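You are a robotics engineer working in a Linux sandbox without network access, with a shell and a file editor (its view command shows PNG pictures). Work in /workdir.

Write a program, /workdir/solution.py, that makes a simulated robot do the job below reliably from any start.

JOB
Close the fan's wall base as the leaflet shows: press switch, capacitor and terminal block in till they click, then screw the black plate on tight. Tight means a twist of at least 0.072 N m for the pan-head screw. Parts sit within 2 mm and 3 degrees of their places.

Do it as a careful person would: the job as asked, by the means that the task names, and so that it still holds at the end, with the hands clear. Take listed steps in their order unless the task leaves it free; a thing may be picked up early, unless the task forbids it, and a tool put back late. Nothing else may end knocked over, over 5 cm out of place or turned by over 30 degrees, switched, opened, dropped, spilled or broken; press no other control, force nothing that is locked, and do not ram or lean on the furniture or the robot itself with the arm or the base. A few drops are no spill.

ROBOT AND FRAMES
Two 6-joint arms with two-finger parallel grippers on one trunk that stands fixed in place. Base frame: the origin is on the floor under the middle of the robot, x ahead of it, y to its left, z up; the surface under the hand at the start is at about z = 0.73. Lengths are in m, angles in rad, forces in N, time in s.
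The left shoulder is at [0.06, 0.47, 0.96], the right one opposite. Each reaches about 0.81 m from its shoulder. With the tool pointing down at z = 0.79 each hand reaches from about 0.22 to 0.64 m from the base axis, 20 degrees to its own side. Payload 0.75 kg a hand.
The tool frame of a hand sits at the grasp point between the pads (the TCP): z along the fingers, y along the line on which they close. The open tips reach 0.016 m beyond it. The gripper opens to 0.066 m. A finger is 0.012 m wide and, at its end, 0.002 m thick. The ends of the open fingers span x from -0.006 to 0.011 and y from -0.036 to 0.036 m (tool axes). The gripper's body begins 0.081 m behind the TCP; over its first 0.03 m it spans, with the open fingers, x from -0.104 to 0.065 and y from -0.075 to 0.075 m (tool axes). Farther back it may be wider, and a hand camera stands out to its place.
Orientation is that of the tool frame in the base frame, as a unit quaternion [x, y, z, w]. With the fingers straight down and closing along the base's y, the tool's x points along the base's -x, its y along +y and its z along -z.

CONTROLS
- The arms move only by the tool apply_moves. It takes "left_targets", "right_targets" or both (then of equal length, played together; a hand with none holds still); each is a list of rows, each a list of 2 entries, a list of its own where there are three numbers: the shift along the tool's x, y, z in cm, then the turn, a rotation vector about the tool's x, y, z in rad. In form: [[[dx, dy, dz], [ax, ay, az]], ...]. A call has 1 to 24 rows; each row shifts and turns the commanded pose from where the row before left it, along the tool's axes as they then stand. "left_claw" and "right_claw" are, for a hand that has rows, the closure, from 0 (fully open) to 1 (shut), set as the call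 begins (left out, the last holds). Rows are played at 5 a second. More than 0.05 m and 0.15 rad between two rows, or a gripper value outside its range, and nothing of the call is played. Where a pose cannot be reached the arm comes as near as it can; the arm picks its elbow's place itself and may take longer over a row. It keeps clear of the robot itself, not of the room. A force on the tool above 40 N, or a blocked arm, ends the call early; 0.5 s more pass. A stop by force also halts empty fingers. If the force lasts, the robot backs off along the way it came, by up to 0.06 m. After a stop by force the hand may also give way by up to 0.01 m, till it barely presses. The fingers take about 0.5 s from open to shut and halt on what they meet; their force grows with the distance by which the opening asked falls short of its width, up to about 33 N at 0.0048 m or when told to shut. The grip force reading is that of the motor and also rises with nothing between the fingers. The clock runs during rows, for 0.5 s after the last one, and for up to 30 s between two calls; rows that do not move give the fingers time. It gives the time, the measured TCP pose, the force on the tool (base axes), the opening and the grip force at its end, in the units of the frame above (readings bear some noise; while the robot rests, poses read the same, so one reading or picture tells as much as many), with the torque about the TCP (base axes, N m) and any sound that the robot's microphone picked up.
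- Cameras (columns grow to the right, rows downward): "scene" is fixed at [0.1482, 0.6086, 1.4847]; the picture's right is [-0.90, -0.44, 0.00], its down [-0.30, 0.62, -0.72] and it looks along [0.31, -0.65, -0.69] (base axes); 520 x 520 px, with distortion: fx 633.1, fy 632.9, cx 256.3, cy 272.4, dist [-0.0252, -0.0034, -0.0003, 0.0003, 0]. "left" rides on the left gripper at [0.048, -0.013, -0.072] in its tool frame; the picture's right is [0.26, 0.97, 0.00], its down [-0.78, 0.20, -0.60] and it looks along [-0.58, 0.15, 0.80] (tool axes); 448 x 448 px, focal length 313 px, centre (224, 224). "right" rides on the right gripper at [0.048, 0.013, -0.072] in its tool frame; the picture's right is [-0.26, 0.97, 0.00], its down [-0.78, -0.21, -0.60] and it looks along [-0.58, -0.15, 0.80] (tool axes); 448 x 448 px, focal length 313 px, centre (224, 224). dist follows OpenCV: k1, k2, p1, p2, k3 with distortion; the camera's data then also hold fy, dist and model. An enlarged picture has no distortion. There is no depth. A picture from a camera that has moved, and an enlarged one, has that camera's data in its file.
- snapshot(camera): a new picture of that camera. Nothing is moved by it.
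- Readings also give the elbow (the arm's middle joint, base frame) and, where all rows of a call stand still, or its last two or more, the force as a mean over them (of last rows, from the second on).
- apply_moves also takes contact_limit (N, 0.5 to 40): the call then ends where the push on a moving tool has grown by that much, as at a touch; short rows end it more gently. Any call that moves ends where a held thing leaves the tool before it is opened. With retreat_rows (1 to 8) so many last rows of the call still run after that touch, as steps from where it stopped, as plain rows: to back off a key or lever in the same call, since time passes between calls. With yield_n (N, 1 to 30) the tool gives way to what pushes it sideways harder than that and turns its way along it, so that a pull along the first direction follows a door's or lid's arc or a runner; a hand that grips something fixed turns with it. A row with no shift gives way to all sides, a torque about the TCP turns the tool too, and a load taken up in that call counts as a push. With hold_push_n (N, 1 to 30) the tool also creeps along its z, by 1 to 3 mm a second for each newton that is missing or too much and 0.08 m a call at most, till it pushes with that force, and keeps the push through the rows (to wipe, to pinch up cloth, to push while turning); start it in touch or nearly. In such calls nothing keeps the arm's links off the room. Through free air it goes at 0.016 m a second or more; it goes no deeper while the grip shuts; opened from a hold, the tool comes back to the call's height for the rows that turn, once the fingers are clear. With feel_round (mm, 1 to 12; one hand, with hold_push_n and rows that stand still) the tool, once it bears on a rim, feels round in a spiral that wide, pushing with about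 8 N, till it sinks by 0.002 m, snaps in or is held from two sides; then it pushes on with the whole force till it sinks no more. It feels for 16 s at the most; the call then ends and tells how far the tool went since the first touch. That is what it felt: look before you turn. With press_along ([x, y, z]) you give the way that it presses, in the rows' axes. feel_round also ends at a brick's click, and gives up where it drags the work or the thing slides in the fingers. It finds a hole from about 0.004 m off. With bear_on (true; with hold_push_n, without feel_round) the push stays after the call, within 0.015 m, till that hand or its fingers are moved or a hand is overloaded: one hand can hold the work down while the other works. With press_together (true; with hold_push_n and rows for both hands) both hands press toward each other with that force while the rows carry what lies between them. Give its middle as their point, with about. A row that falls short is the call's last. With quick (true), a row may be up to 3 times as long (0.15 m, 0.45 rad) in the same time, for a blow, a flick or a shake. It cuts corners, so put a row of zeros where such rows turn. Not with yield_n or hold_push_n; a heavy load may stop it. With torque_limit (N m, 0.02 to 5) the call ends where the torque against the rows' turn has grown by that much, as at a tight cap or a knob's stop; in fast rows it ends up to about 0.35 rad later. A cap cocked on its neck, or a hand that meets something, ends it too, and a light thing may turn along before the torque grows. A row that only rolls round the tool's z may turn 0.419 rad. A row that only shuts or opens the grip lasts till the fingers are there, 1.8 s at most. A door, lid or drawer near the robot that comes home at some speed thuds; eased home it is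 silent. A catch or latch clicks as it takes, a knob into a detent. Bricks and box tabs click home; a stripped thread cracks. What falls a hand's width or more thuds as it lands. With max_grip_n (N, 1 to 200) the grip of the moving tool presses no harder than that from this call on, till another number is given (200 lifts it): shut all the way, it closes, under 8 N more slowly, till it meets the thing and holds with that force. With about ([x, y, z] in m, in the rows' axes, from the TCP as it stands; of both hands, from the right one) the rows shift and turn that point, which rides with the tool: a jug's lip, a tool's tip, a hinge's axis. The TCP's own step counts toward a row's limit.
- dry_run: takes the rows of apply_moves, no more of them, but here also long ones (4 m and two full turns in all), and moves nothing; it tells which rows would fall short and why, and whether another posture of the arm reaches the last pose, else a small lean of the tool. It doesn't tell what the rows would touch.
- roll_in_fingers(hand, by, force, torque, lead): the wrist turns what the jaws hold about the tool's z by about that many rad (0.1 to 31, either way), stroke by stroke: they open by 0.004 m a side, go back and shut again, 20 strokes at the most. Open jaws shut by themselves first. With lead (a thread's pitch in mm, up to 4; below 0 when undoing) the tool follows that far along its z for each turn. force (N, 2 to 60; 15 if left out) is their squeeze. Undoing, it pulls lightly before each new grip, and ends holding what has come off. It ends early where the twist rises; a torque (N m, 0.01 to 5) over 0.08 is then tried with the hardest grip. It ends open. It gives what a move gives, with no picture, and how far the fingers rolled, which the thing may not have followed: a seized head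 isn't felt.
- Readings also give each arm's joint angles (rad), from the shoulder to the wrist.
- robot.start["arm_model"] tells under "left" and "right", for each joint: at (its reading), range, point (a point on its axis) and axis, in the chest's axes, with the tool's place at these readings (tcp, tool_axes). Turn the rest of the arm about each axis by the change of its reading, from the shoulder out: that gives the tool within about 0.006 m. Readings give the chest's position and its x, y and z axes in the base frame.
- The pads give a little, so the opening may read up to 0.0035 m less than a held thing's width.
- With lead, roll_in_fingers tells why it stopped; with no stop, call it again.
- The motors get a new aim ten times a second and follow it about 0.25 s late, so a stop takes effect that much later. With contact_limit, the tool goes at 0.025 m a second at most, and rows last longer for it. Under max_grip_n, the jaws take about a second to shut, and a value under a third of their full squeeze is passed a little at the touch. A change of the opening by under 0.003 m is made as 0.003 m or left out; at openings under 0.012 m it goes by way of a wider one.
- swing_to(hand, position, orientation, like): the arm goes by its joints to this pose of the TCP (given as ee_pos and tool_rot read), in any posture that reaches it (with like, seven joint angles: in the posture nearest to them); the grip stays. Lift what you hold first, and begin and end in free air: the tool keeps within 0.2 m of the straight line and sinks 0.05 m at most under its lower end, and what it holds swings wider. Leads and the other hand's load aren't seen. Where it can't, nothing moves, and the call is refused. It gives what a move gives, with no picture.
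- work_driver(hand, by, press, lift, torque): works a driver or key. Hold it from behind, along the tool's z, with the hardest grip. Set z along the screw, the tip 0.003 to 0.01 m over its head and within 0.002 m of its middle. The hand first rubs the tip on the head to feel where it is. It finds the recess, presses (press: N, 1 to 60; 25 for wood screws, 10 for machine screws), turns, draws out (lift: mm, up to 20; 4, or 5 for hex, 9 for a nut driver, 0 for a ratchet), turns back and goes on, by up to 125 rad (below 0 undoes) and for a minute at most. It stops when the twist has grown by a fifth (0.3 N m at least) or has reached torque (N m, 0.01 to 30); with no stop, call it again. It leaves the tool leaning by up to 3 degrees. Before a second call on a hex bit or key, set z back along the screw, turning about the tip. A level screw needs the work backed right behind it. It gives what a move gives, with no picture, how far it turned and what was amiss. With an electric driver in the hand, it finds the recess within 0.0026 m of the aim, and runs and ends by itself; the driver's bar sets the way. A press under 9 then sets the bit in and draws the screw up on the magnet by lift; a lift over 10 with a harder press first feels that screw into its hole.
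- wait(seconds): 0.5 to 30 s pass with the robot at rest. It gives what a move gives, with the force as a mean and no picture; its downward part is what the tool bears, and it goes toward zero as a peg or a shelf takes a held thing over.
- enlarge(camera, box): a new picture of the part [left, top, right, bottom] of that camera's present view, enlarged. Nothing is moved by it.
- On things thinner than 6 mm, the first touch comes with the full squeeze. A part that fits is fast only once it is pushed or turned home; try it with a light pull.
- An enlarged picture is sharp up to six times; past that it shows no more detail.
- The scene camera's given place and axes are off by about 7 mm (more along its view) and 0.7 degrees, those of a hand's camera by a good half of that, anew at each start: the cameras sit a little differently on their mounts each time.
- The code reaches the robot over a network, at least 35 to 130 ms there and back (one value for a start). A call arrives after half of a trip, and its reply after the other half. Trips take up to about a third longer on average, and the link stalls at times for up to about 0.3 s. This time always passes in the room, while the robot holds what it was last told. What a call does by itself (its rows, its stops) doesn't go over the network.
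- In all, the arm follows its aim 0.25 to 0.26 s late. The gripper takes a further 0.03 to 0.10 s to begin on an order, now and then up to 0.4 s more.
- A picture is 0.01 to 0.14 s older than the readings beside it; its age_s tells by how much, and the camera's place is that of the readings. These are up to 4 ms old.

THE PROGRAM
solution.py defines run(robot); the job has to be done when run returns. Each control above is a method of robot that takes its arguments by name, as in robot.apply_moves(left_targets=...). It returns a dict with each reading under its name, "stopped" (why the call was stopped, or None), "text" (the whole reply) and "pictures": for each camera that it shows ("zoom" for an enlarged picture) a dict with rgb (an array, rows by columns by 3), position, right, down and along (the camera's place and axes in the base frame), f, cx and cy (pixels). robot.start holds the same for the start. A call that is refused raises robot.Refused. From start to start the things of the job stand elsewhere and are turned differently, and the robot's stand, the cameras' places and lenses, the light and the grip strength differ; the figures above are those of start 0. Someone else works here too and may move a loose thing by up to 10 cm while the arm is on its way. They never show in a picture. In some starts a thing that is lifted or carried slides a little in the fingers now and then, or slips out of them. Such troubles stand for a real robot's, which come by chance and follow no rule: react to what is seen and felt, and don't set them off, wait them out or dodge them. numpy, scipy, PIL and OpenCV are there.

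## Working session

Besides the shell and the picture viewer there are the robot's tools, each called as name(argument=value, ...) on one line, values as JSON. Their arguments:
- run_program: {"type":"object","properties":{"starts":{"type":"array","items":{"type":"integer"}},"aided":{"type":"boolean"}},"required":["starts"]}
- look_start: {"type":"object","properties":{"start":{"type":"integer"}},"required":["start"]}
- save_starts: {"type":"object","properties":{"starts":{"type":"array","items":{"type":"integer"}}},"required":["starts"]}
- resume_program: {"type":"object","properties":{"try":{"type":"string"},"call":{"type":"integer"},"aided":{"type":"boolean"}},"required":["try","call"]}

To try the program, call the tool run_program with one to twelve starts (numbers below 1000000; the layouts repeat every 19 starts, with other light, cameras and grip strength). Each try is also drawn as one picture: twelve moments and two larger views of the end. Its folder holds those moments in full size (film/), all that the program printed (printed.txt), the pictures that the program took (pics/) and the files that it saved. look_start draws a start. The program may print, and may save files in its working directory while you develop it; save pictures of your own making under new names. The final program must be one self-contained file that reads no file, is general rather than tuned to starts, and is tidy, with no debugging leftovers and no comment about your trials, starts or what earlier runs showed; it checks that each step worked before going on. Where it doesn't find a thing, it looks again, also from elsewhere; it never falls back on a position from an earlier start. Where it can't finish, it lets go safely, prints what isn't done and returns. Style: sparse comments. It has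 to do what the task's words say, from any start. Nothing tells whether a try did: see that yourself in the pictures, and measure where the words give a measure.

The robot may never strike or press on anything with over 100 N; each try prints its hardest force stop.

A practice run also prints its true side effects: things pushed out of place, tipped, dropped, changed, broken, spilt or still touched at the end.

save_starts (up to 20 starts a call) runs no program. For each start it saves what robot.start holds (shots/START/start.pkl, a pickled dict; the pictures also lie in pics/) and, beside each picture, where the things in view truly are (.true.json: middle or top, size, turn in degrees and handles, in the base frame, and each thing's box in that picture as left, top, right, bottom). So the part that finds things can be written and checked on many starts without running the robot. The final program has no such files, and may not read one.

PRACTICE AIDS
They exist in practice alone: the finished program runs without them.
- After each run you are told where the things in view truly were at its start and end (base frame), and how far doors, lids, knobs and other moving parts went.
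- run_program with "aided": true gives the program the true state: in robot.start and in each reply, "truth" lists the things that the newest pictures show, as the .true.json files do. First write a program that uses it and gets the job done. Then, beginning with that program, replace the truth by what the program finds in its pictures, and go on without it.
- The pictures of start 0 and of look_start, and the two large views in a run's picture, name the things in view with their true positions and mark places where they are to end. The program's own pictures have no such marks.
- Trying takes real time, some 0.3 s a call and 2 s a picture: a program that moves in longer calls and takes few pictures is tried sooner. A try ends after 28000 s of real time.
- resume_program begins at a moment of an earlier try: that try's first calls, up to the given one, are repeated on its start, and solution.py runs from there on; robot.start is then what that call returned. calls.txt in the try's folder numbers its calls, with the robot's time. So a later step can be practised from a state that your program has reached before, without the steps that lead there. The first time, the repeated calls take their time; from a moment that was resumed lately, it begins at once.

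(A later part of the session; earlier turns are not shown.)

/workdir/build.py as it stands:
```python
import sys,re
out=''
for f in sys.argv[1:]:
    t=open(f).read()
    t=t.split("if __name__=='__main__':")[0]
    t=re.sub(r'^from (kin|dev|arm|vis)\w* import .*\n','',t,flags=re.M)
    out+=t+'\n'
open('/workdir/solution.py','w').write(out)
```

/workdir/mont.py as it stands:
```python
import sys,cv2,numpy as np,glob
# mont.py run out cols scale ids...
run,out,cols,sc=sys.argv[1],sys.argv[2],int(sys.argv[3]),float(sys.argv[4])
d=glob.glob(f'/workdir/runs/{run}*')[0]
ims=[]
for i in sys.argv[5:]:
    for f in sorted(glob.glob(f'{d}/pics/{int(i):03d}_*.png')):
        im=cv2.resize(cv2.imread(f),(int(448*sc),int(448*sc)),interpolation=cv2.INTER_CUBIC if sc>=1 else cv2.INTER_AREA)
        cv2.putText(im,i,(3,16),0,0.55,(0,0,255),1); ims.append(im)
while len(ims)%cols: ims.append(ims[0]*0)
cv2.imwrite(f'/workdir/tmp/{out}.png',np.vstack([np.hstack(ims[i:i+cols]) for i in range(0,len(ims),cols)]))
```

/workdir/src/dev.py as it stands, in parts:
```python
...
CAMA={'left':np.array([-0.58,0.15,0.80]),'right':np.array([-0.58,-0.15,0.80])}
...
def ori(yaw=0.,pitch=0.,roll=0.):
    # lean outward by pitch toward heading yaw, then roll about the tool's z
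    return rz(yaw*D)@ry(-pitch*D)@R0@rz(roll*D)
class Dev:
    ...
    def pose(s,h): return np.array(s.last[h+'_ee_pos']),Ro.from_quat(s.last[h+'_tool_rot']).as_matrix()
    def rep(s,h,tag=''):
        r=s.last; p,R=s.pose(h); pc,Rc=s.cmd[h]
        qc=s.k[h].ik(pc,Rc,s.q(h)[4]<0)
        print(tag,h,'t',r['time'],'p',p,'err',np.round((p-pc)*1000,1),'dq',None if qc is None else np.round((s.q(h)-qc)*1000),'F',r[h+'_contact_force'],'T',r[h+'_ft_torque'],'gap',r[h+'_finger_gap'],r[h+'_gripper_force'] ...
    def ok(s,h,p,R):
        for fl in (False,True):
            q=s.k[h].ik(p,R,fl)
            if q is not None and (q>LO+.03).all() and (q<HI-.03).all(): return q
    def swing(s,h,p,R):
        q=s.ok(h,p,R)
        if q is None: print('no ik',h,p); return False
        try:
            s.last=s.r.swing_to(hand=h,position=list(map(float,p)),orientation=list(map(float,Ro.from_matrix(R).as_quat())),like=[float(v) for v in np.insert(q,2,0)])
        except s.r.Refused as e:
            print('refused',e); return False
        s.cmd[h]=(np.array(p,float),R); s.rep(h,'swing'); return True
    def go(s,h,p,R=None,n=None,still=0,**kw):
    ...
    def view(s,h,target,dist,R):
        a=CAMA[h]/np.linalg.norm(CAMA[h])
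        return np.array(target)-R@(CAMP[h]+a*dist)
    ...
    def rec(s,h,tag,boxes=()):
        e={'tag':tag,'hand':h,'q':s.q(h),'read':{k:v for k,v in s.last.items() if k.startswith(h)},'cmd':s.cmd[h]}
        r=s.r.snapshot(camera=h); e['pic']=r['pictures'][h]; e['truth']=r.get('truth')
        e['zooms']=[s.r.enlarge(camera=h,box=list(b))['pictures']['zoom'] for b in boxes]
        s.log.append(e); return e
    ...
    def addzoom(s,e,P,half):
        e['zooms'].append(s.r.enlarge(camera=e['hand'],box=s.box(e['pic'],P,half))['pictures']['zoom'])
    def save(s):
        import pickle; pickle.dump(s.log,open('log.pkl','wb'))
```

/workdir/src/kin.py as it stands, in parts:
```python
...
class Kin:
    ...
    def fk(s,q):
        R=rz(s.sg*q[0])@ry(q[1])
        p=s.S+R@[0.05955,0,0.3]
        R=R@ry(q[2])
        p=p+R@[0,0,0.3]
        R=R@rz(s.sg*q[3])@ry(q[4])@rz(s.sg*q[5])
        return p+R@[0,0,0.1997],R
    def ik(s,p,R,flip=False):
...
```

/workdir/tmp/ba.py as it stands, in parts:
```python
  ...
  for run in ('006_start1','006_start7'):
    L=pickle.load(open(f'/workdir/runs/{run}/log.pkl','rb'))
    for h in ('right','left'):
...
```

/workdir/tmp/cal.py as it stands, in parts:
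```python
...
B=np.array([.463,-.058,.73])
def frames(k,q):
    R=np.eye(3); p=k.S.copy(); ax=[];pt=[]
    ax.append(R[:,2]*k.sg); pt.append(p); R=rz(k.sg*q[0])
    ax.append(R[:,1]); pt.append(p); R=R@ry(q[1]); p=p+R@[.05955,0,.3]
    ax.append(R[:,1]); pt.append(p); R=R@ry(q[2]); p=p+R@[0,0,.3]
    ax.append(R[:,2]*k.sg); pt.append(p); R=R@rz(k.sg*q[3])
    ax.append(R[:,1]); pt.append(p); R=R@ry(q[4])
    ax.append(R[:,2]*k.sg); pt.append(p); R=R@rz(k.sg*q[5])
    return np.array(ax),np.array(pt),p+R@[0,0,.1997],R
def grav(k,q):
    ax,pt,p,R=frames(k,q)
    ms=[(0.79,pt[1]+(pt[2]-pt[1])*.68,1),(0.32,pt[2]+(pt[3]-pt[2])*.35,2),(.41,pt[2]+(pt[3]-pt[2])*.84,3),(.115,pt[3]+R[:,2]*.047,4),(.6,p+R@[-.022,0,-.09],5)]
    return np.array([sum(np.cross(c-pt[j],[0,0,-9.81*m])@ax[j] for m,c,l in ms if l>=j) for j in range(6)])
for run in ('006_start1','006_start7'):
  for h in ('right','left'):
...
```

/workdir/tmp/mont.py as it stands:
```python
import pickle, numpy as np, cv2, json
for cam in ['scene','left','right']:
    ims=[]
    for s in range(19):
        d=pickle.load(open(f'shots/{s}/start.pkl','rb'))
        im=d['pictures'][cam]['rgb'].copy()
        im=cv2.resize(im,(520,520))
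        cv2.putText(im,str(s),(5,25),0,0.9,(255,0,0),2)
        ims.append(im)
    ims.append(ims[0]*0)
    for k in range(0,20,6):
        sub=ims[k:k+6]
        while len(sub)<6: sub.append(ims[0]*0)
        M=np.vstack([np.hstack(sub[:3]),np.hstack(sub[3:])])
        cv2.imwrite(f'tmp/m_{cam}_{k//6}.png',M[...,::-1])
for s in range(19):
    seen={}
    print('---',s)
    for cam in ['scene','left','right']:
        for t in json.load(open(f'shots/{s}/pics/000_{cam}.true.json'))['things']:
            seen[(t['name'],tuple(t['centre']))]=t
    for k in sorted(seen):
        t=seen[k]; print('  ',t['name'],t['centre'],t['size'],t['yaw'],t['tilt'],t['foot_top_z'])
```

View /workdir/tmp/a.png

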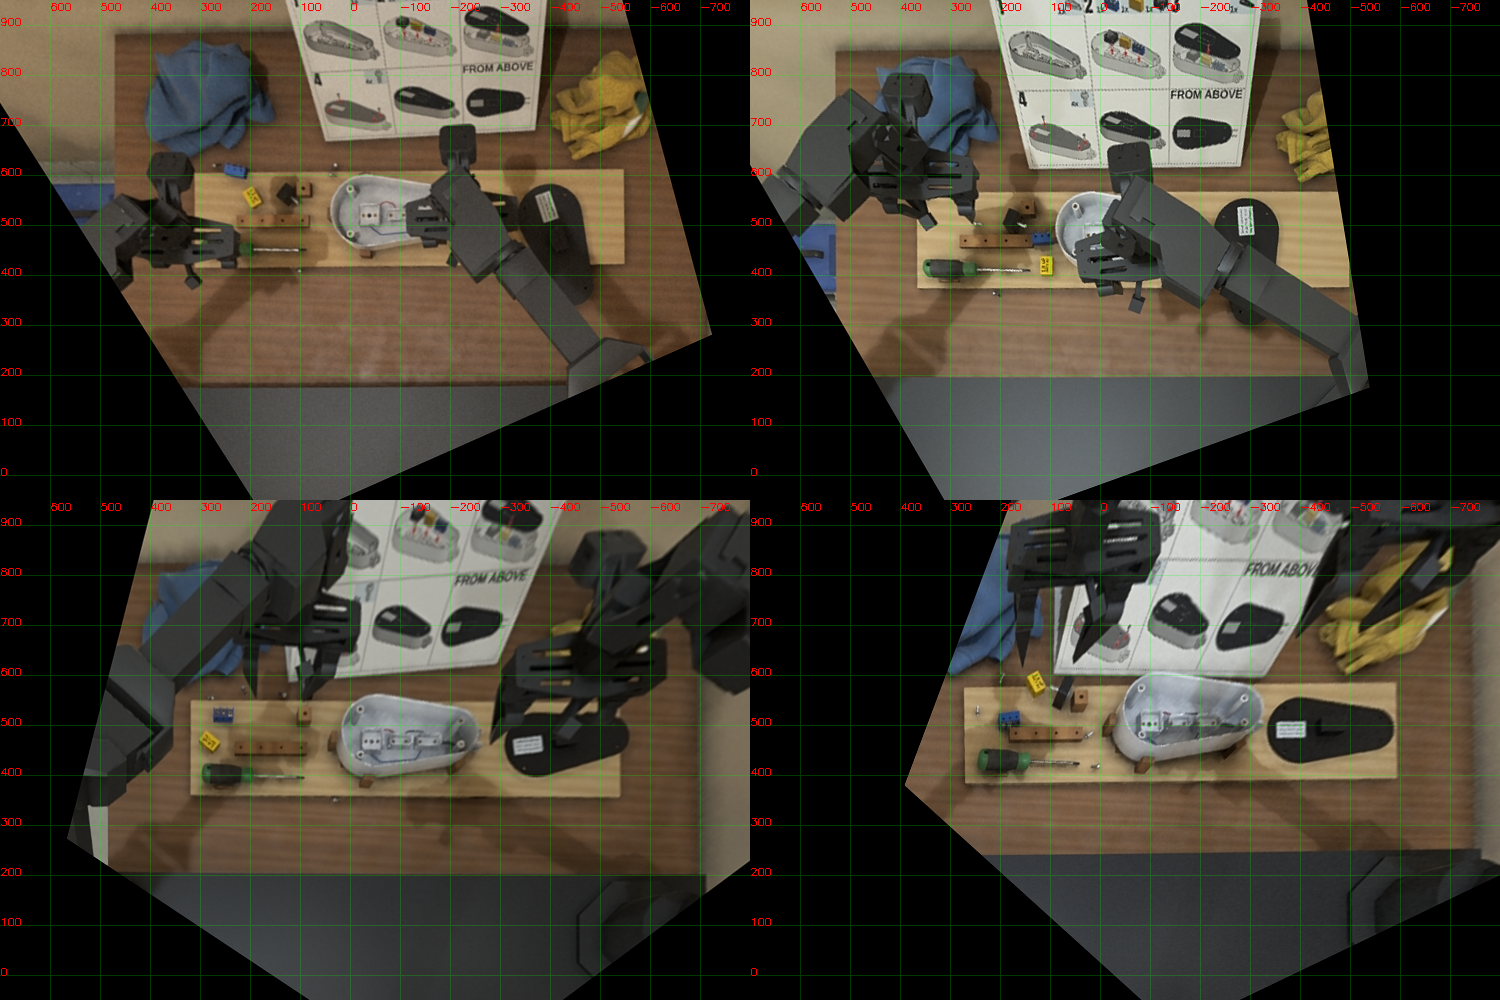

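```bash
cd /workdir
cat > tmp/e5.py <<'E'
def run(robot):
    import sys; sys.stdout=open('out.txt','w')
    d=Dev(robot); rng=np.random.default_rng(2); L=[]
    def note(h,tag): L.append(dict(h=h,tag=tag,cmd=d.cmd[h],r={k:v for k,v in d.last.items() if k.startswith(h) or k=='time'}))
    d.swing('right',[0.3,-0.35,0.98],ori(0))
    h='left'; k=d.k[h]
    for p,R in (([0.40,0.03,0.88],ori(-50,10,30)),([0.40,0.3,0.86],ori(-20,0,-30)),([0.40,-0.06,0.88],ori(-60,42,0)),([0.42,0.28,0.86],ori(-100,40,160))):
        d.swing(h,p,R); note(h,'swing')
        for i in range(3): d.last=robot.wait(seconds=0.5); note(h,'wait')
        for i in range(2): d.go(h,*d.cmd[h]); note(h,'still')
        q=d.ok(h,*d.cmd[h])
        for sg,n,st in ((1,2,.03),(1,6,.001),(-1,1,.004),(-1,8,.003),(-1,6,.001),(1,1,.03),(-1,1,.03),(1,1,.03)):
            for i in range(n):
                q=q+sg*st*np.array([1,-1,1,1,-1,1]); d.go(h,*k.fk(q)); note(h,'step')
        for i in range(2): d.last=robot.wait(seconds=2); note(h,'wait')
    import pickle; pickle.dump(L,open('log.pkl','wb')); sys.stdout.flush()
E
python3 build.py src/kin.py src/dev.py tmp/e5.py
cat > tmp/a5.py <<'E'
import sys; sys.path.insert(0,'/workdir/src')
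from kin import *
import pickle,glob
np.set_printoptions(suppress=True,linewidth=200,precision=1)
L=pickle.load(open(glob.glob(f'/workdir/runs/{sys.argv[1]}*')[0]+'/log.pkl','rb')); k=Kin('left')
n=len(L)//4
for e in L[int(sys.argv[2])*n:][:n]:
    r=e['r']; q=np.array(r['left_joint angles'])[[0,1,3,4,5,6]]; qc=k.ik(*e['cmd'],q[4]<0)
    qp=k.ik(np.array(r['left_ee_pos']),Ro.from_quat(r['left_tool_rot']).as_matrix(),q[4]<0)
    if e['tag']=='swing': q0=qc; p0=np.array(r['left_ee_pos'])
    print(e['tag'][:2],'cmd %4.0f'%((qc-q0)[0]*1000),'q',((q-q0)*1000).round().astype(int),'dq',((q-qc)*1000).round().astype(int),'ik-q',((qp-q)*1000).round().astype(int),(np.array(r['left_ee_pos'])-p0)*1000)
E
```

```text
(no output)
```

run_program(starts=[1], aided=true)

```text
start 1: the program ran to its end; ended at 139 s after 137 calls; force stops 0; side effects: none; picture: runs/007_start1/film.png
truly, at the start (base frame, m): black hanger plate middle [0.4, -0.345, 0.748], turned 130.0 degrees; rotary switch block middle [0.531, 0.114, 0.756], turned 178.0 degrees; plug-in capacitor middle [0.477, 0.317, 0.746], turned 98.0 degrees; terminal block middle [0.358, 0.087, 0.744], turned -63.0 degrees; pan-head screw middle [0.564, 0.213, 0.738], turned 8.0 degrees; pan-head screw middle [0.561, 0.185, 0.733], turned 155.0 degrees; pan-head screw middle [0.485, 0.145, 0.742], turned 144.0 degrees; pan-head screw middle [0.494, 0.258, 0.742], turned 90.0 degrees; green screwdriver middle [0.401, 0.247, 0.754], turned -90.0 degrees; open base housing middle [0.463, -0.054, 0.769], turned -90.0 degrees; cradle board middle [0.463, -0.058, 0.749], turned -90.0 degrees; blue shorts middle [0.702, 0.333, 0.763], its own corners (two of the hem, then the upper outer ends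) [[0.754, 0.324, 0.731], [0.749, 0.441, 0.731], [0.641, 0.456, 0.733], [0.614, 0.306, 0.733]], the middle of its top edge [0.685, 0.411, 0.731], 18% lying open
truly, at the end (base frame, m): black hanger plate middle [0.4, -0.345, 0.748], turned 130.0 degrees; plug-in capacitor middle [0.477, 0.317, 0.746], turned 98.0 degrees; terminal block middle [0.358, 0.087, 0.744], turned -63.0 degrees; pan-head screw middle [0.564, 0.213, 0.738], turned 8.0 degrees; pan-head screw middle [0.561, 0.185, 0.733], turned 155.0 degrees; pan-head screw middle [0.494, 0.258, 0.742], turned 90.0 degrees; green screwdriver middle [0.401, 0.247, 0.754], turned -90.0 degrees; open base housing middle [0.463, -0.054, 0.769], turned -90.0 degrees; blue shorts middle [0.702, 0.333, 0.763], its own corners (two of the hem, then the upper outer ends) [[0.754, 0.324, 0.731], [0.749, 0.441, 0.731], [0.641, 0.456, 0.733], [0.614, 0.306, 0.733]], the middle of its top edge [0.685, 0.411, 0.731], 18% lying open; cradle board middle [0.463, -0.058, 0.749], turned -90.0 degrees; yellow t-shirt middle [0.679, -0.453, 0.765], its own corners (two of the hem, then the upper outer ends) [[0.76, -0.457, 0.732], [0.684, -0.476, 0.731], [0.663, -0.354, 0.731], [0.74, -0.526, 0.733]], the middle of its top edge [0.588, -0.4, 0.732], 17% lying open
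```

```bash
cd /workdir; python3 tmp/a5.py 007 0;  python3 tmp/a5.py 007 1
```

```text
sw cmd    0 q [ 0 10 16 -6  9 14] dq [ 0 10 16 -6  9 14] ik-q [ 0  0  0  1 -1  1] [0. 0. 0.]
wa cmd    0 q [ 0 10 14 -6  9 14] dq [ 0 10 14 -6  9 14] ik-q [ 0  0  0  1 -1  0] [ 0.4 -0.4  0.3]
wa cmd    0 q [ 0 10 12 -6  9 10] dq [ 0 10 12 -6  9 10] ik-q [ 0  1 -1  1  0  1] [ 0.6 -0.7  0.4]
wa cmd    0 q [ 0 12 12 -4  9  7] dq [ 0 12 12 -4  9  7] ik-q [-1  0 -1  1 -1  0] [ 0.5 -1.   0.3]
st cmd    0 q [ 0 12 12 -4  9  7] dq [ 0 12 12 -4  9  7] ik-q [ 0  0 -2  1  0  0] [ 0.5 -1.1  0.3]
st cmd    0 q [ 0 12 11 -4  9  7] dq [ 0 12 11 -4  9  7] ik-q [-1  0 -1  1  0  0] [ 0.6 -1.1  0.3]
st cmd   30 q [ 26  10  28  24 -20  24] dq [-4 40 -2 -6 10 -6] ik-q [ 1 -1  0 -1 -1  1] [-14.9 -13.8  -2.8]
st cmd   60 q [ 58 -23  59  53 -52  56] dq [-2 37 -1 -7  8 -4] ik-q [ 0 -1  1  0  0  1] [-33.  -26.4   6.5]
st cmd   61 q [ 58 -25  65  55 -57  57] dq [-3 36  4 -6  4 -4] ik-q [ 1  0 -1  0 -1  1] [-33.7 -26.7   6.2]
st cmd   62 q [ 58 -25  65  55 -59  59] dq [-4 37  3 -7  3 -3] ik-q [ 0 -1  1  2  0 -1] [-33.8 -26.6   6.1]
st cmd   63 q [ 58 -30  70  59 -61  59] dq [-5 33  7 -4  2 -4] ik-q [ 0 -1  2  1 -3  0] [-34.5 -26.5   6.7]
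st cmd   64 q [ 60 -30  70  59 -62  59] dq [-4 34  6 -5  2 -5] ik-q [-1 -1  2  1 -2  1] [-34.8 -26.7   6.8]
st cmd   65 q [ 60 -30  72  60 -66  61] dq [-5 35  7 -5 -1 -4] ik-q [-1 -1  0  2  0 -1] [-34.9 -27.4   7.2]
st cmd   66 q [ 61 -30  72  60 -66  63] dq [-5 36  6 -6  0 -3] ik-q [ 1 -1  0  1  0  0] [-36.2 -28.2   7.1]
st cmd   62 q [ 61 -30  73  62 -68  63] dq [-1 32 11  0 -6  1] ik-q [ 1 -1  1  1  0 -1] [-36.5 -28.3   6.7]
st cmd   59 q [ 61 -32  73  57 -68  61] dq [ 2 27 14 -2 -9  2] ik-q [ 1  0  2  2 -1  0] [-35.8 -27.8   6.8]
st cmd   56 q [ 61 -32  73  55 -64  57] dq [ 5 24 17 -1 -8  1] ik-q [-1 -1  3  3 -3  0] [-35.3 -26.6   6.8]
st cmd   53 q [ 60 -32  73  50 -55  57] dq [ 7 21 20 -3 -2  4] ik-q [ 0  0  2 -1 -3  2] [-34.8 -24.5   6.5]
st cmd   50 q [ 56 -32  73  50 -54  56] dq [ 6 18 23  0 -4  6] ik-q [ 0  1 -1 -2  1  0] [-33.  -23.1   6.9]
st cmd   47 q [ 51 -32  72  50 -54  49] dq [ 4 15 25  3 -7  2] ik-q [-1  0  0 -1 -1  0] [-30.2 -21.5   7. ]
st cmd   44 q [ 49 -32  65  43 -45  49] dq [ 5 12 21 -1 -1  5] ik-q [ 1  1 -1  0  1  0] [-29.3 -21.1   8.8]
st cmd   41 q [ 46 -32  65  43 -45  45] dq [ 5  9 24  2 -4  4] ik-q [ 0 -1  1 -1 -3  2] [-26.9 -19.9   9.2]
st cmd   38 q [ 44 -30  56  34 -36  42] dq [ 6  8 18 -4  2  4] ik-q [ 0  0  1  1 -2  0] [-25.  -18.9  10.1]
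st cmd   37 q [ 40 -28  56  38 -36  36] dq [ 3  9 19  1  1 -1] ik-q [ 0 -2  2  2 -3  0] [-24.  -18.3  10.1]
st cmd   36 q [ 40 -28  54  38 -36  36] dq [ 4  8 18  2  0  0] ik-q [ 0  0  1  0 -2  1] [-23.5 -18.4   9.9]
st cmd   35 q [ 39 -25  51  38 -33  35] dq [ 4 10 16  3  2  0] ik-q [ 0  1 -2 -1  2  1] [-22.6 -18.1   9.3]
st cmd   34 q [ 39 -25  49  38 -31  35] dq [ 5  9 15  4  3  1] ik-q [ 0  1  0 -1  0  0] [-22.5 -18.    9.4]
st cmd   33 q [ 35 -23  49  38 -31  31] dq [ 2 10 16  5  2 -2] ik-q [ 1 -1 -1  0  0  2] [-21.4 -17.3   9.3]
st cmd   32 q [ 35 -23  49  38 -31  31] dq [ 3  9 17  6  1 -1] ik-q [ 1 -1 -1  0  0  1] [-21.2 -17.2   9.3]
st cmd   62 q [ 56 -25  65  60 -59  50] dq [ -6  37   3  -2   3 -12] ik-q [ 0 -1  1  2 -2  0] [-33.5 -26.6   6. ]
st cmd   32 q [ 35 -23  49  31 -33  40] dq [ 3  9 17 -1 -1  8] ik-q [-1 -1  2  0 -1  0] [-19.7 -15.9   8.6]
st cmd   62 q [ 58 -25  65  60 -59  52] dq [ -4  37   3  -2   3 -10] ik-q [ 0 -1  0 -1  0  2] [-33.9 -27.    6.4]
wa cmd   62 q [ 58 -27  66  62 -61  54] dq [-4 35  4  0  1 -8] ik-q [ 1  1 -2 -1  3  1] [-34.4 -27.4   6.8]
wa cmd   62 q [ 58 -28  68  62 -61  54] dq [-4 34  6  0  1 -8] ik-q [ 0 -1  1  1 -1  0] [-34.6 -27.3   7. ]
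sw cmd    0 q [ 2 25  3  2 -3 -4] dq [ 2 25  3  2 -3 -4] ik-q [ 1 -2  0  0 -2 -1] [0. 0. 0.]
wa cmd    0 q [ 2 23  4  3 -2 -4] dq [ 2 23  4  3 -2 -4] ik-q [ 1  1  0 -1 -1  2] [-0.5  0.4 -0.2]
wa cmd    0 q [ 2 23  4  3 -2 -4] dq [ 2 23  4  3 -2 -4] ik-q [ 0  0  0 -1 -1  2] [-0.5  0.5 -0.1]
wa cmd    0 q [ 2 23  4  3 -2 -4] dq [ 2 23  4  3 -2 -4] ik-q [ 0  0  1 -1 -1  2] [-0.6  0.6 -0.1]
st cmd    0 q [ 2 23  4  3 -2 -4] dq [ 2 23  4  3 -2 -4] ik-q [ 0  0  1 -1 -1  2] [-0.7  0.6 -0.1]
st cmd    0 q [ 2 23  4  3 -2 -4] dq [ 2 23  4  3 -2 -4] ik-q [ 0 -1  1 -1 -1  1] [-0.7  0.7  0. ]
st cmd   30 q [ 25  -5  31  28 -26  18] dq [ -5  25   1  -2   4 -12] ik-q [ 0  0  0 -2 -1  1] [-8.  -9.4  4.2]
st cmd   60 q [ 56 -36  60  54 -56  58] dq [-4 24  0 -6  4 -2] ik-q [ 0  0  0  1 -1  3] [-17.7 -22.3   8.9]
st cmd   61 q [ 56 -36  60  56 -56  60] dq [-5 25 -1 -5  5 -1] ik-q [ 0 -1  1 -1 -1  1] [-17.9 -22.4   9. ]
st cmd   62 q [ 56 -36  64  56 -59  62] dq [-6 26  2 -6  3  0] ik-q [ 1 -1 -1 -1  0  0] [-18.5 -22.4   8.5]
st cmd   63 q [ 58 -38  65  61 -63  62] dq [-5 25  2 -2  0 -1] ik-q [-1 -1  2  0 -1  0] [-19.  -23.2   8.5]
st cmd   64 q [ 58 -40  65  61 -63  62] dq [-6 24  1 -3  1 -2] ik-q [-1  0  2  0 -1  0] [-19.1 -23.2   8.6]
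st cmd   65 q [ 60 -40  67  61 -63  62] dq [-5 25  2 -4  2 -3] ik-q [-1  0  0  0 -1 -1] [-19.5 -23.6   8.6]
st cmd   66 q [ 60 -40  67  61 -63  62] dq [-6 26  1 -5  3 -4] ik-q [ 0  1 -1  1  2 -2] [-19.8 -24.2   8.7]
st cmd   62 q [ 61 -40  67  61 -63  62] dq [-1 22  5 -1 -1  0] ik-q [-1  0  0  2 -2 -3] [-19.7 -24.3   8.8]
st cmd   59 q [ 60 -40  67  61 -63  62] dq [ 1 19  8  2 -4  3] ik-q [ 0 -1  1  2 -2 -3] [-19.8 -24.3   8.8]
st cmd   56 q [ 60 -40  67  54 -59  62] dq [ 4 16 11 -2 -3  6] ik-q [ 1  0  0  1 -1  2] [-20.1 -23.1   8.7]
st cmd   53 q [ 56 -40  67  54 -59  55] dq [ 3 13 14  1 -6  2] ik-q [ 0 -1  0  1  0  2] [-19.2 -21.6   8.9]
st cmd   50 q [ 56 -40  67  49 -52  55] dq [ 6 10 17 -1 -2  5] ik-q [ 0  0  0 -1 -1  2] [-19.7 -19.9   8.7]
st cmd   47 q [ 51 -40  65  49 -52  50] dq [ 4  7 18  2 -5  3] ik-q [ 0 -1  0  0 -2  0] [-18.2 -19.    9.3]
st cmd   44 q [ 51 -40  62  42 -50  50] dq [ 7  4 18 -2 -6  6] ik-q [ 0  1  0  0  1 -1] [-17.6 -18.    9.2]
st cmd   41 q [ 46 -33  57  42 -42  44] dq [ 5  8 16  1 -1  3] ik-q [0 0 0 0 0 0] [-16.7 -16.5   8.5]
st cmd   38 q [ 42 -33  55  38 -40  41] dq [ 4  5 17  0 -2  3] ik-q [ 0  0  1 -1  0  1] [-15.5 -14.6   8.7]
st cmd   37 q [ 42 -33  55  37 -38  41] dq [ 5  4 18  0 -1  4] ik-q [ 0  0  0  0 -2  1] [-15.3 -14.5   8.8]
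st cmd   36 q [ 42 -33  55  37 -38  41] dq [ 6  3 19  1 -2  5] ik-q [-1  0 -1  0 -1  0] [-15.1 -14.5   8.9]
st cmd   35 q [ 39 -33  53  37 -38  39] dq [ 4  2 18  2 -3  4] ik-q [ 0  0  1  0 -1  2] [-14.7 -13.6   9. ]
st cmd   34 q [ 39 -29  51  37 -38  39] dq [ 5  5 17  3 -4  5] ik-q [-1  0  1 -1  0  2] [-14.4 -13.6   8.1]
st cmd   33 q [ 39 -29  51  37 -38  39] dq [ 6  4 18  4 -5  6] ik-q [-1  0  0 -1  1  2] [-14.2 -13.6   8.2]
st cmd   32 q [ 35 -29  50  31 -36  36] dq [ 3  3 18 -1 -4  4] ik-q [1 1 0 0 0 3] [-13.1 -12.1   8.2]
st cmd   62 q [ 60 -35  62  54 -59  64] dq [-2 27  0 -8  3  2] ik-q [ 1  1  1 -1 -1  3] [-18.8 -23.3   7.6]
st cmd   32 q [ 39 -29  51  31 -36  41] dq [ 7  3 19 -1 -4  9] ik-q [-1  0  1  0 -1  0] [-13.9 -12.5   8. ]
st cmd   62 q [ 56 -38  69  59 -64  55] dq [-6 24  7 -3 -2 -7] ik-q [ 0  0 -1  0 -1 -2] [-19.  -22.3   7.7]
wa cmd   62 q [ 56 -40  71  59 -64  55] dq [-6 22  9 -3 -2 -7] ik-q [ 1  1 -2  0 -1  1] [-19.4 -22.4   8. ]
wa cmd   62 q [ 56 -42  71  59 -64  57] dq [-6 20  9 -3 -2 -5] ik-q [ 1  1 -1  0 -1  0] [-19.8 -22.4   8.1]
```

```bash
cd /workdir; cat > tmp/a5b.py <<'E'
import sys; sys.path.insert(0,'/workdir/src')
from kin import *
import pickle,glob
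np.set_printoptions(suppress=True,linewidth=200,precision=3)
src=open('/workdir/tmp/cal.py').read(); exec(src[src.index('def frames'):src.index("for run in")])
S=[]
for e in pickle.load(open('/workdir/runs/007_start1/log.pkl','rb')): S.append((e['h'],e['r'],e['cmd']))
for run in ('006_start1','006_start7'):
    for e in pickle.load(open(f'/workdir/runs/{run}/log.pkl','rb')): S.append((e['hand'],e['read'],e['cmd']))
X=[]
for h,r,cmd in S:
    k=Kin(h); q=np.array(r[h+'_joint angles'])[[0,1,3,4,5,6]]; qc=k.ik(*cmd,q[4]<0)
    ax,pt,p,R=frames(k,q); J=np.vstack([np.cross(ax,p-pt).T,ax.T])
    tau=J.T@np.r_[r[h+'_contact_force'],r[h+'_ft_torque']]
    X.append((q-qc,tau,grav(k,q)))
dq,tau,g=map(np.array,zip(*X))
for j in range(6):
    A=np.c_[dq[:,j],g[:,j],np.ones(len(g))]; c=np.linalg.lstsq(A,tau[:,j],rcond=None)[0]
    B=np.c_[tau[:,j],g[:,j],np.ones(len(g))]; b=np.linalg.lstsq(B,dq[:,j],rcond=None)[0]
    print(j,'tau~',c,'res',(A@c-tau[:,j]).std().round(3),' 1/b',(1/b[0]).round(1),b[1:]*1000,'tau range',np.percentile(tau[:,j],[3,97]),'g',np.percentile(g[:,j],[3,97]))
for j in (1,2):
    for lo,hi in zip(np.percentile(g[:,j],[0,25,50,75]),np.percentile(g[:,j],[25,50,75,100])):
        m=(g[:,j]>=lo)&(g[:,j]<=hi); print(j,g[m,j].mean().round(2),np.percentile(dq[m,j],[5,95])*1000)
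E
python3 tmp/a5b.py; python3 - <<'E'
import pickle,numpy as np
from scipy.spatial.transform import Rotation as Ro
np.set_printoptions(suppress=True,precision=4,linewidth=200)
for h in ('left','right'):
  o=[]
  for s in range(19):
    d=pickle.load(open(f'/workdir/shots/{s}/start.pkl','rb')); m=d['arm_model'][h]; c=d['pictures'][h]
    R=np.array(m['tool_axes']).T; p=np.array(m['tcp'])+[0,0,.96]
    o.append(np.r_[R.T@(c['position']-p),Ro.from_matrix(R.T@np.array([c['right'],c['down'],c['along']]).T).as_rotvec()])
  print(h,np.mean(o,0),np.std(o,0))
E
```

```text
0 tau~ [78.277  0.    -0.01 ] res 0.434  1/b 199.5 [0.    0.373] tau range [-1.224  1.023] g [0. 0.]
1 tau~ [ 4.949  0.072 -0.186] res 0.776  1/b 942.5 [ 0.154 17.984] tau range [-1.4    1.957] g [5.302 8.712]
2 tau~ [280.18   -0.711  -0.321] res 1.186  1/b 369.3 [ 3.217 -0.962] tau range [-3.48   3.969] g [2.432 3.618]
3 tau~ [ 3.585 -0.001  0.008] res 0.182  1/b 398.8 [ 9.495 -0.37 ] tau range [-0.33   0.303] g [-0.263  0.154]
4 tau~ [-80.14    1.027  -0.045] res 1.653  1/b -2077.3 [ 9.815 -0.316] tau range [-2.572  3.109] g [-0.22   0.561]
5 tau~ [ 9.499 -0.352  0.004] res 0.073  1/b 22.2 [18.321 -0.612] tau range [-0.153  0.145] g [-0.038  0.061]
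1 5.42 [ 3.358 30.617]
1 6.44 [ 6.358 32.8  ]
1 7.84 [ 6.456 36.956]
1 8.25 [ 7.464 38.039]
2 2.58 [-3.004 16.484]
2 3.14 [-0.236 18.912]
2 3.51 [-0.635 23.333]
2 3.6 [ 0.773 22.04 ]
left [ 0.0483 -0.0128 -0.0729 -0.5442 -0.4187  1.2641] [0.0004 0.0005 0.0001 0.0009 0.0008 0.0013]
right [ 0.0483  0.0129 -0.0725 -0.4487 -0.5825  1.7591] [0.0009 0.0011 0.0001 0.0011 0.0009 0.0013]
```

```bash
cd /workdir; python3 - <<'E'
import pickle,numpy as np,sys
sys.path.insert(0,'src')
from kin import *
np.set_printoptions(suppress=True,precision=5,linewidth=200)
def mount(r,c,h):
    R=Ro.from_quat(r[h+'_tool_rot']).as_matrix(); p=np.array(r[h+'_ee_pos'])
    return np.r_[R.T@(c['position']-p),Ro.from_matrix(R.T@np.array([c['right'],c['down'],c['along']]).T).as_rotvec()]
for h in ('left','right'):
  o=[]
  for s in range(19):
    d=pickle.load(open(f'/workdir/shots/{s}/start.pkl','rb')); o.append(mount(d,d['pictures'][h],h))
  print(h,np.mean(o,0),np.std(o,0)); print(np.array(o)[:8,:3].T*1000)
  for run in ('006_start1','006_start7'):
    L=[e for e in pickle.load(open(f'/workdir/runs/{run}/log.pkl','rb')) if e['hand']==h]
    o=[mount(e['read'],e['pic'],h) for e in L]
    print('  ',run,np.mean(o,0),np.std(o,0))
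E
```

```text
left [ 0.04824 -0.01273 -0.07294 -0.54399 -0.41894  1.26384] [0.00044 0.00046 0.00015 0.00131 0.00116 0.00125]
[[ 48.15187  47.82403  48.61878  47.87315  48.07321  47.64442  48.57763  48.79286]
 [-13.4691  -12.22226 -11.83143 -12.31881 -12.27306 -13.06909 -12.43317 -13.31611]
 [-73.12237 -72.88957 -72.78036 -72.94154 -72.96485 -72.93633 -72.87894 -72.99786]]
   006_start1 [ 0.04836 -0.01272 -0.07288 -0.54417 -0.4187   1.26333] [0.00049 0.00037 0.00018 0.00172 0.00133 0.00075]
   006_start7 [ 0.04833 -0.01295 -0.07293 -0.54379 -0.41845  1.26473] [0.00049 0.0004  0.00018 0.00094 0.00128 0.00062]
right [ 0.04829  0.01291 -0.07257 -0.4489  -0.5825   1.7598 ] [0.00093 0.00109 0.00015 0.00152 0.00112 0.00141]
[[ 47.89053  48.21112  49.77204  47.72232  47.93618  47.5737   49.29532  48.15031]
 [ 11.72058  13.83116  13.75801  14.21797  14.81979  13.80633  12.38438  11.37253]
 [-72.43704 -72.50826 -72.30125 -72.48654 -72.62463 -72.5315  -72.54529 -72.7465 ]]
   006_start1 [ 0.04811  0.01286 -0.07222 -0.44824 -0.58227  1.75817] [0.00097 0.00084 0.00025 0.00125 0.00117 0.00079]
   006_start7 [ 0.04849  0.01274 -0.07278 -0.44823 -0.58256  1.75972] [0.00101 0.00097 0.00028 0.00103 0.00081 0.00072]
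```

```bash
cd /workdir
cat > tmp/e6.py <<'E'
def run(robot):
    import sys; sys.stdout=open('out.txt','w')
    d=Dev(robot)
    print(robot.dry_run(left_targets=[[[0,0,0],[0,0,0]]])['text'])
    d.swing('right',[0.3,-0.35,0.98],ori(0))
    d.swing('left',[0.30,0.30,0.86],ori(-35,0,35))
    for c in (0,0.4,0.7,0.87,1):
        d.go('left',d.cmd['left'][0],claw=c,still=5); d.rec('left','fing',[(140,90,300,250)] if c>0.5 else [])
    d.go('left',d.cmd['left'][0],claw=0.6,still=3)
    P=np.array([0.36,0.10,0.93])
    R=ori(90,54,180-25)
    for R in (ori(75,60,0),):
        print(R@CAMA['right'])
        d.swing('left',P,ori(0,0,0))
        d.swing('right',d.view('right',P+[0,0,0.05],0.33,R),R)
    for roll in (0,45,90,135,-90):
        d.swing('left',P,ori(0,0,roll)); d.go('left',P,still=3)
        e=d.rec('right','grip'); e['other']=d.pose('left'),d.last['left_finger_gap']
        d.addzoom(e,P+[0,0,0.05],0.13); d.addzoom(e,P+[0,0,-0.005],0.035)
    d.save(); sys.stdout.flush()
E
python3 build.py src/kin.py src/dev.py tmp/e6.py
```

```text
(no output)
```

run_program(starts=[12], aided=true)

```text
start 12: the program ran to its end; ended at 36 s after 44 calls; force stops 0; side effects: none; picture: runs/008_start12/film.png
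truly, at the start (base frame, m): black hanger plate middle [0.563, -0.353, 0.748], turned -90.0 degrees; rotary switch block middle [0.599, 0.154, 0.761], turned 50.0 degrees; plug-in capacitor middle [0.651, 0.237, 0.746], turned 73.0 degrees; terminal block middle [0.553, 0.341, 0.747], turned 9.0 degrees; pan-head screw middle [0.478, 0.106, 0.742], turned -168.0 degrees; pan-head screw middle [0.661, 0.09, 0.738], turned 21.0 degrees; pan-head screw middle [0.63, 0.307, 0.742], turned -28.0 degrees; pan-head screw middle [0.53, 0.123, 0.742], turned -171.0 degrees; green screwdriver middle [0.501, 0.247, 0.754], turned -90.0 degrees; open base housing middle [0.563, -0.054, 0.769], turned -90.0 degrees; cradle board middle [0.563, -0.058, 0.749], turned -90.0 degrees
truly, at the end (base frame, m): black hanger plate middle [0.563, -0.353, 0.748], turned -90.0 degrees; rotary switch block middle [0.599, 0.154, 0.761], turned 50.0 degrees; plug-in capacitor middle [0.651, 0.237, 0.746], turned 73.0 degrees; terminal block middle [0.553, 0.341, 0.747], turned 9.0 degrees; pan-head screw middle [0.478, 0.106, 0.742], turned -168.0 degrees; pan-head screw middle [0.661, 0.09, 0.738], turned 21.0 degrees; pan-head screw middle [0.63, 0.307, 0.742], turned -28.0 degrees; pan-head screw middle [0.53, 0.123, 0.742], turned -171.0 degrees; green screwdriver middle [0.501, 0.247, 0.754], turned -90.0 degrees; open base housing middle [0.563, -0.054, 0.769], turned -90.0 degrees; cradle board middle [0.563, -0.058, 0.749], turned -90.0 degrees
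```

```bash
cd /workdir; head -3 runs/008*/out.txt; grep -v '^go\|^swing' runs/008*/out.txt | tail -4;  grep gap runs/008*/out.txt | sed 's/.*gap//' | head -9 | tr '\n' ';'; Z=$(ls runs/008*/pics | grep png | cut -c1-3 | grep -v 000 | tr '\n' ' '); echo $Z; python3 mont.py 008 a 6 0.58 $Z
```

```text
every row is in reach
swing right t 1.7 p [ 0.3001 -0.3487  0.9753] err [ 0.1  1.3 -4.7] dq [ 2. 22. -4.  2.  3.  0.] F [6.2, 3.7, 1.6] T [-0.04, 0.06, -0.13] gap 0.0659 0.0 None
swing left t 3.5 p [0.2979 0.3007 0.8543] err [-2.1  0.7 -5.7] dq [ 4. 20. -3.  0.  4.  5.] F [5.4, -4.3, -2.3] T [0.0, 0.11, 0.14] gap 0.0659 0.0 None
every row is in reach
[0.39926149 0.91050868 0.10229473]
 0.0659 0.0 None; 0.0659 0.0 None; 0.0659 0.0 None; 0.04 0.0 None; 0.02 0.1 None; 0.0081 0.0 None; 0.0 25.5 None; 0.0259 0.0 None; 0.0259 0.1 None;006 008 010 011 014 015 017 018 026 027 028 031 032 033 037 038 039 042 043 044 048 049 050
```

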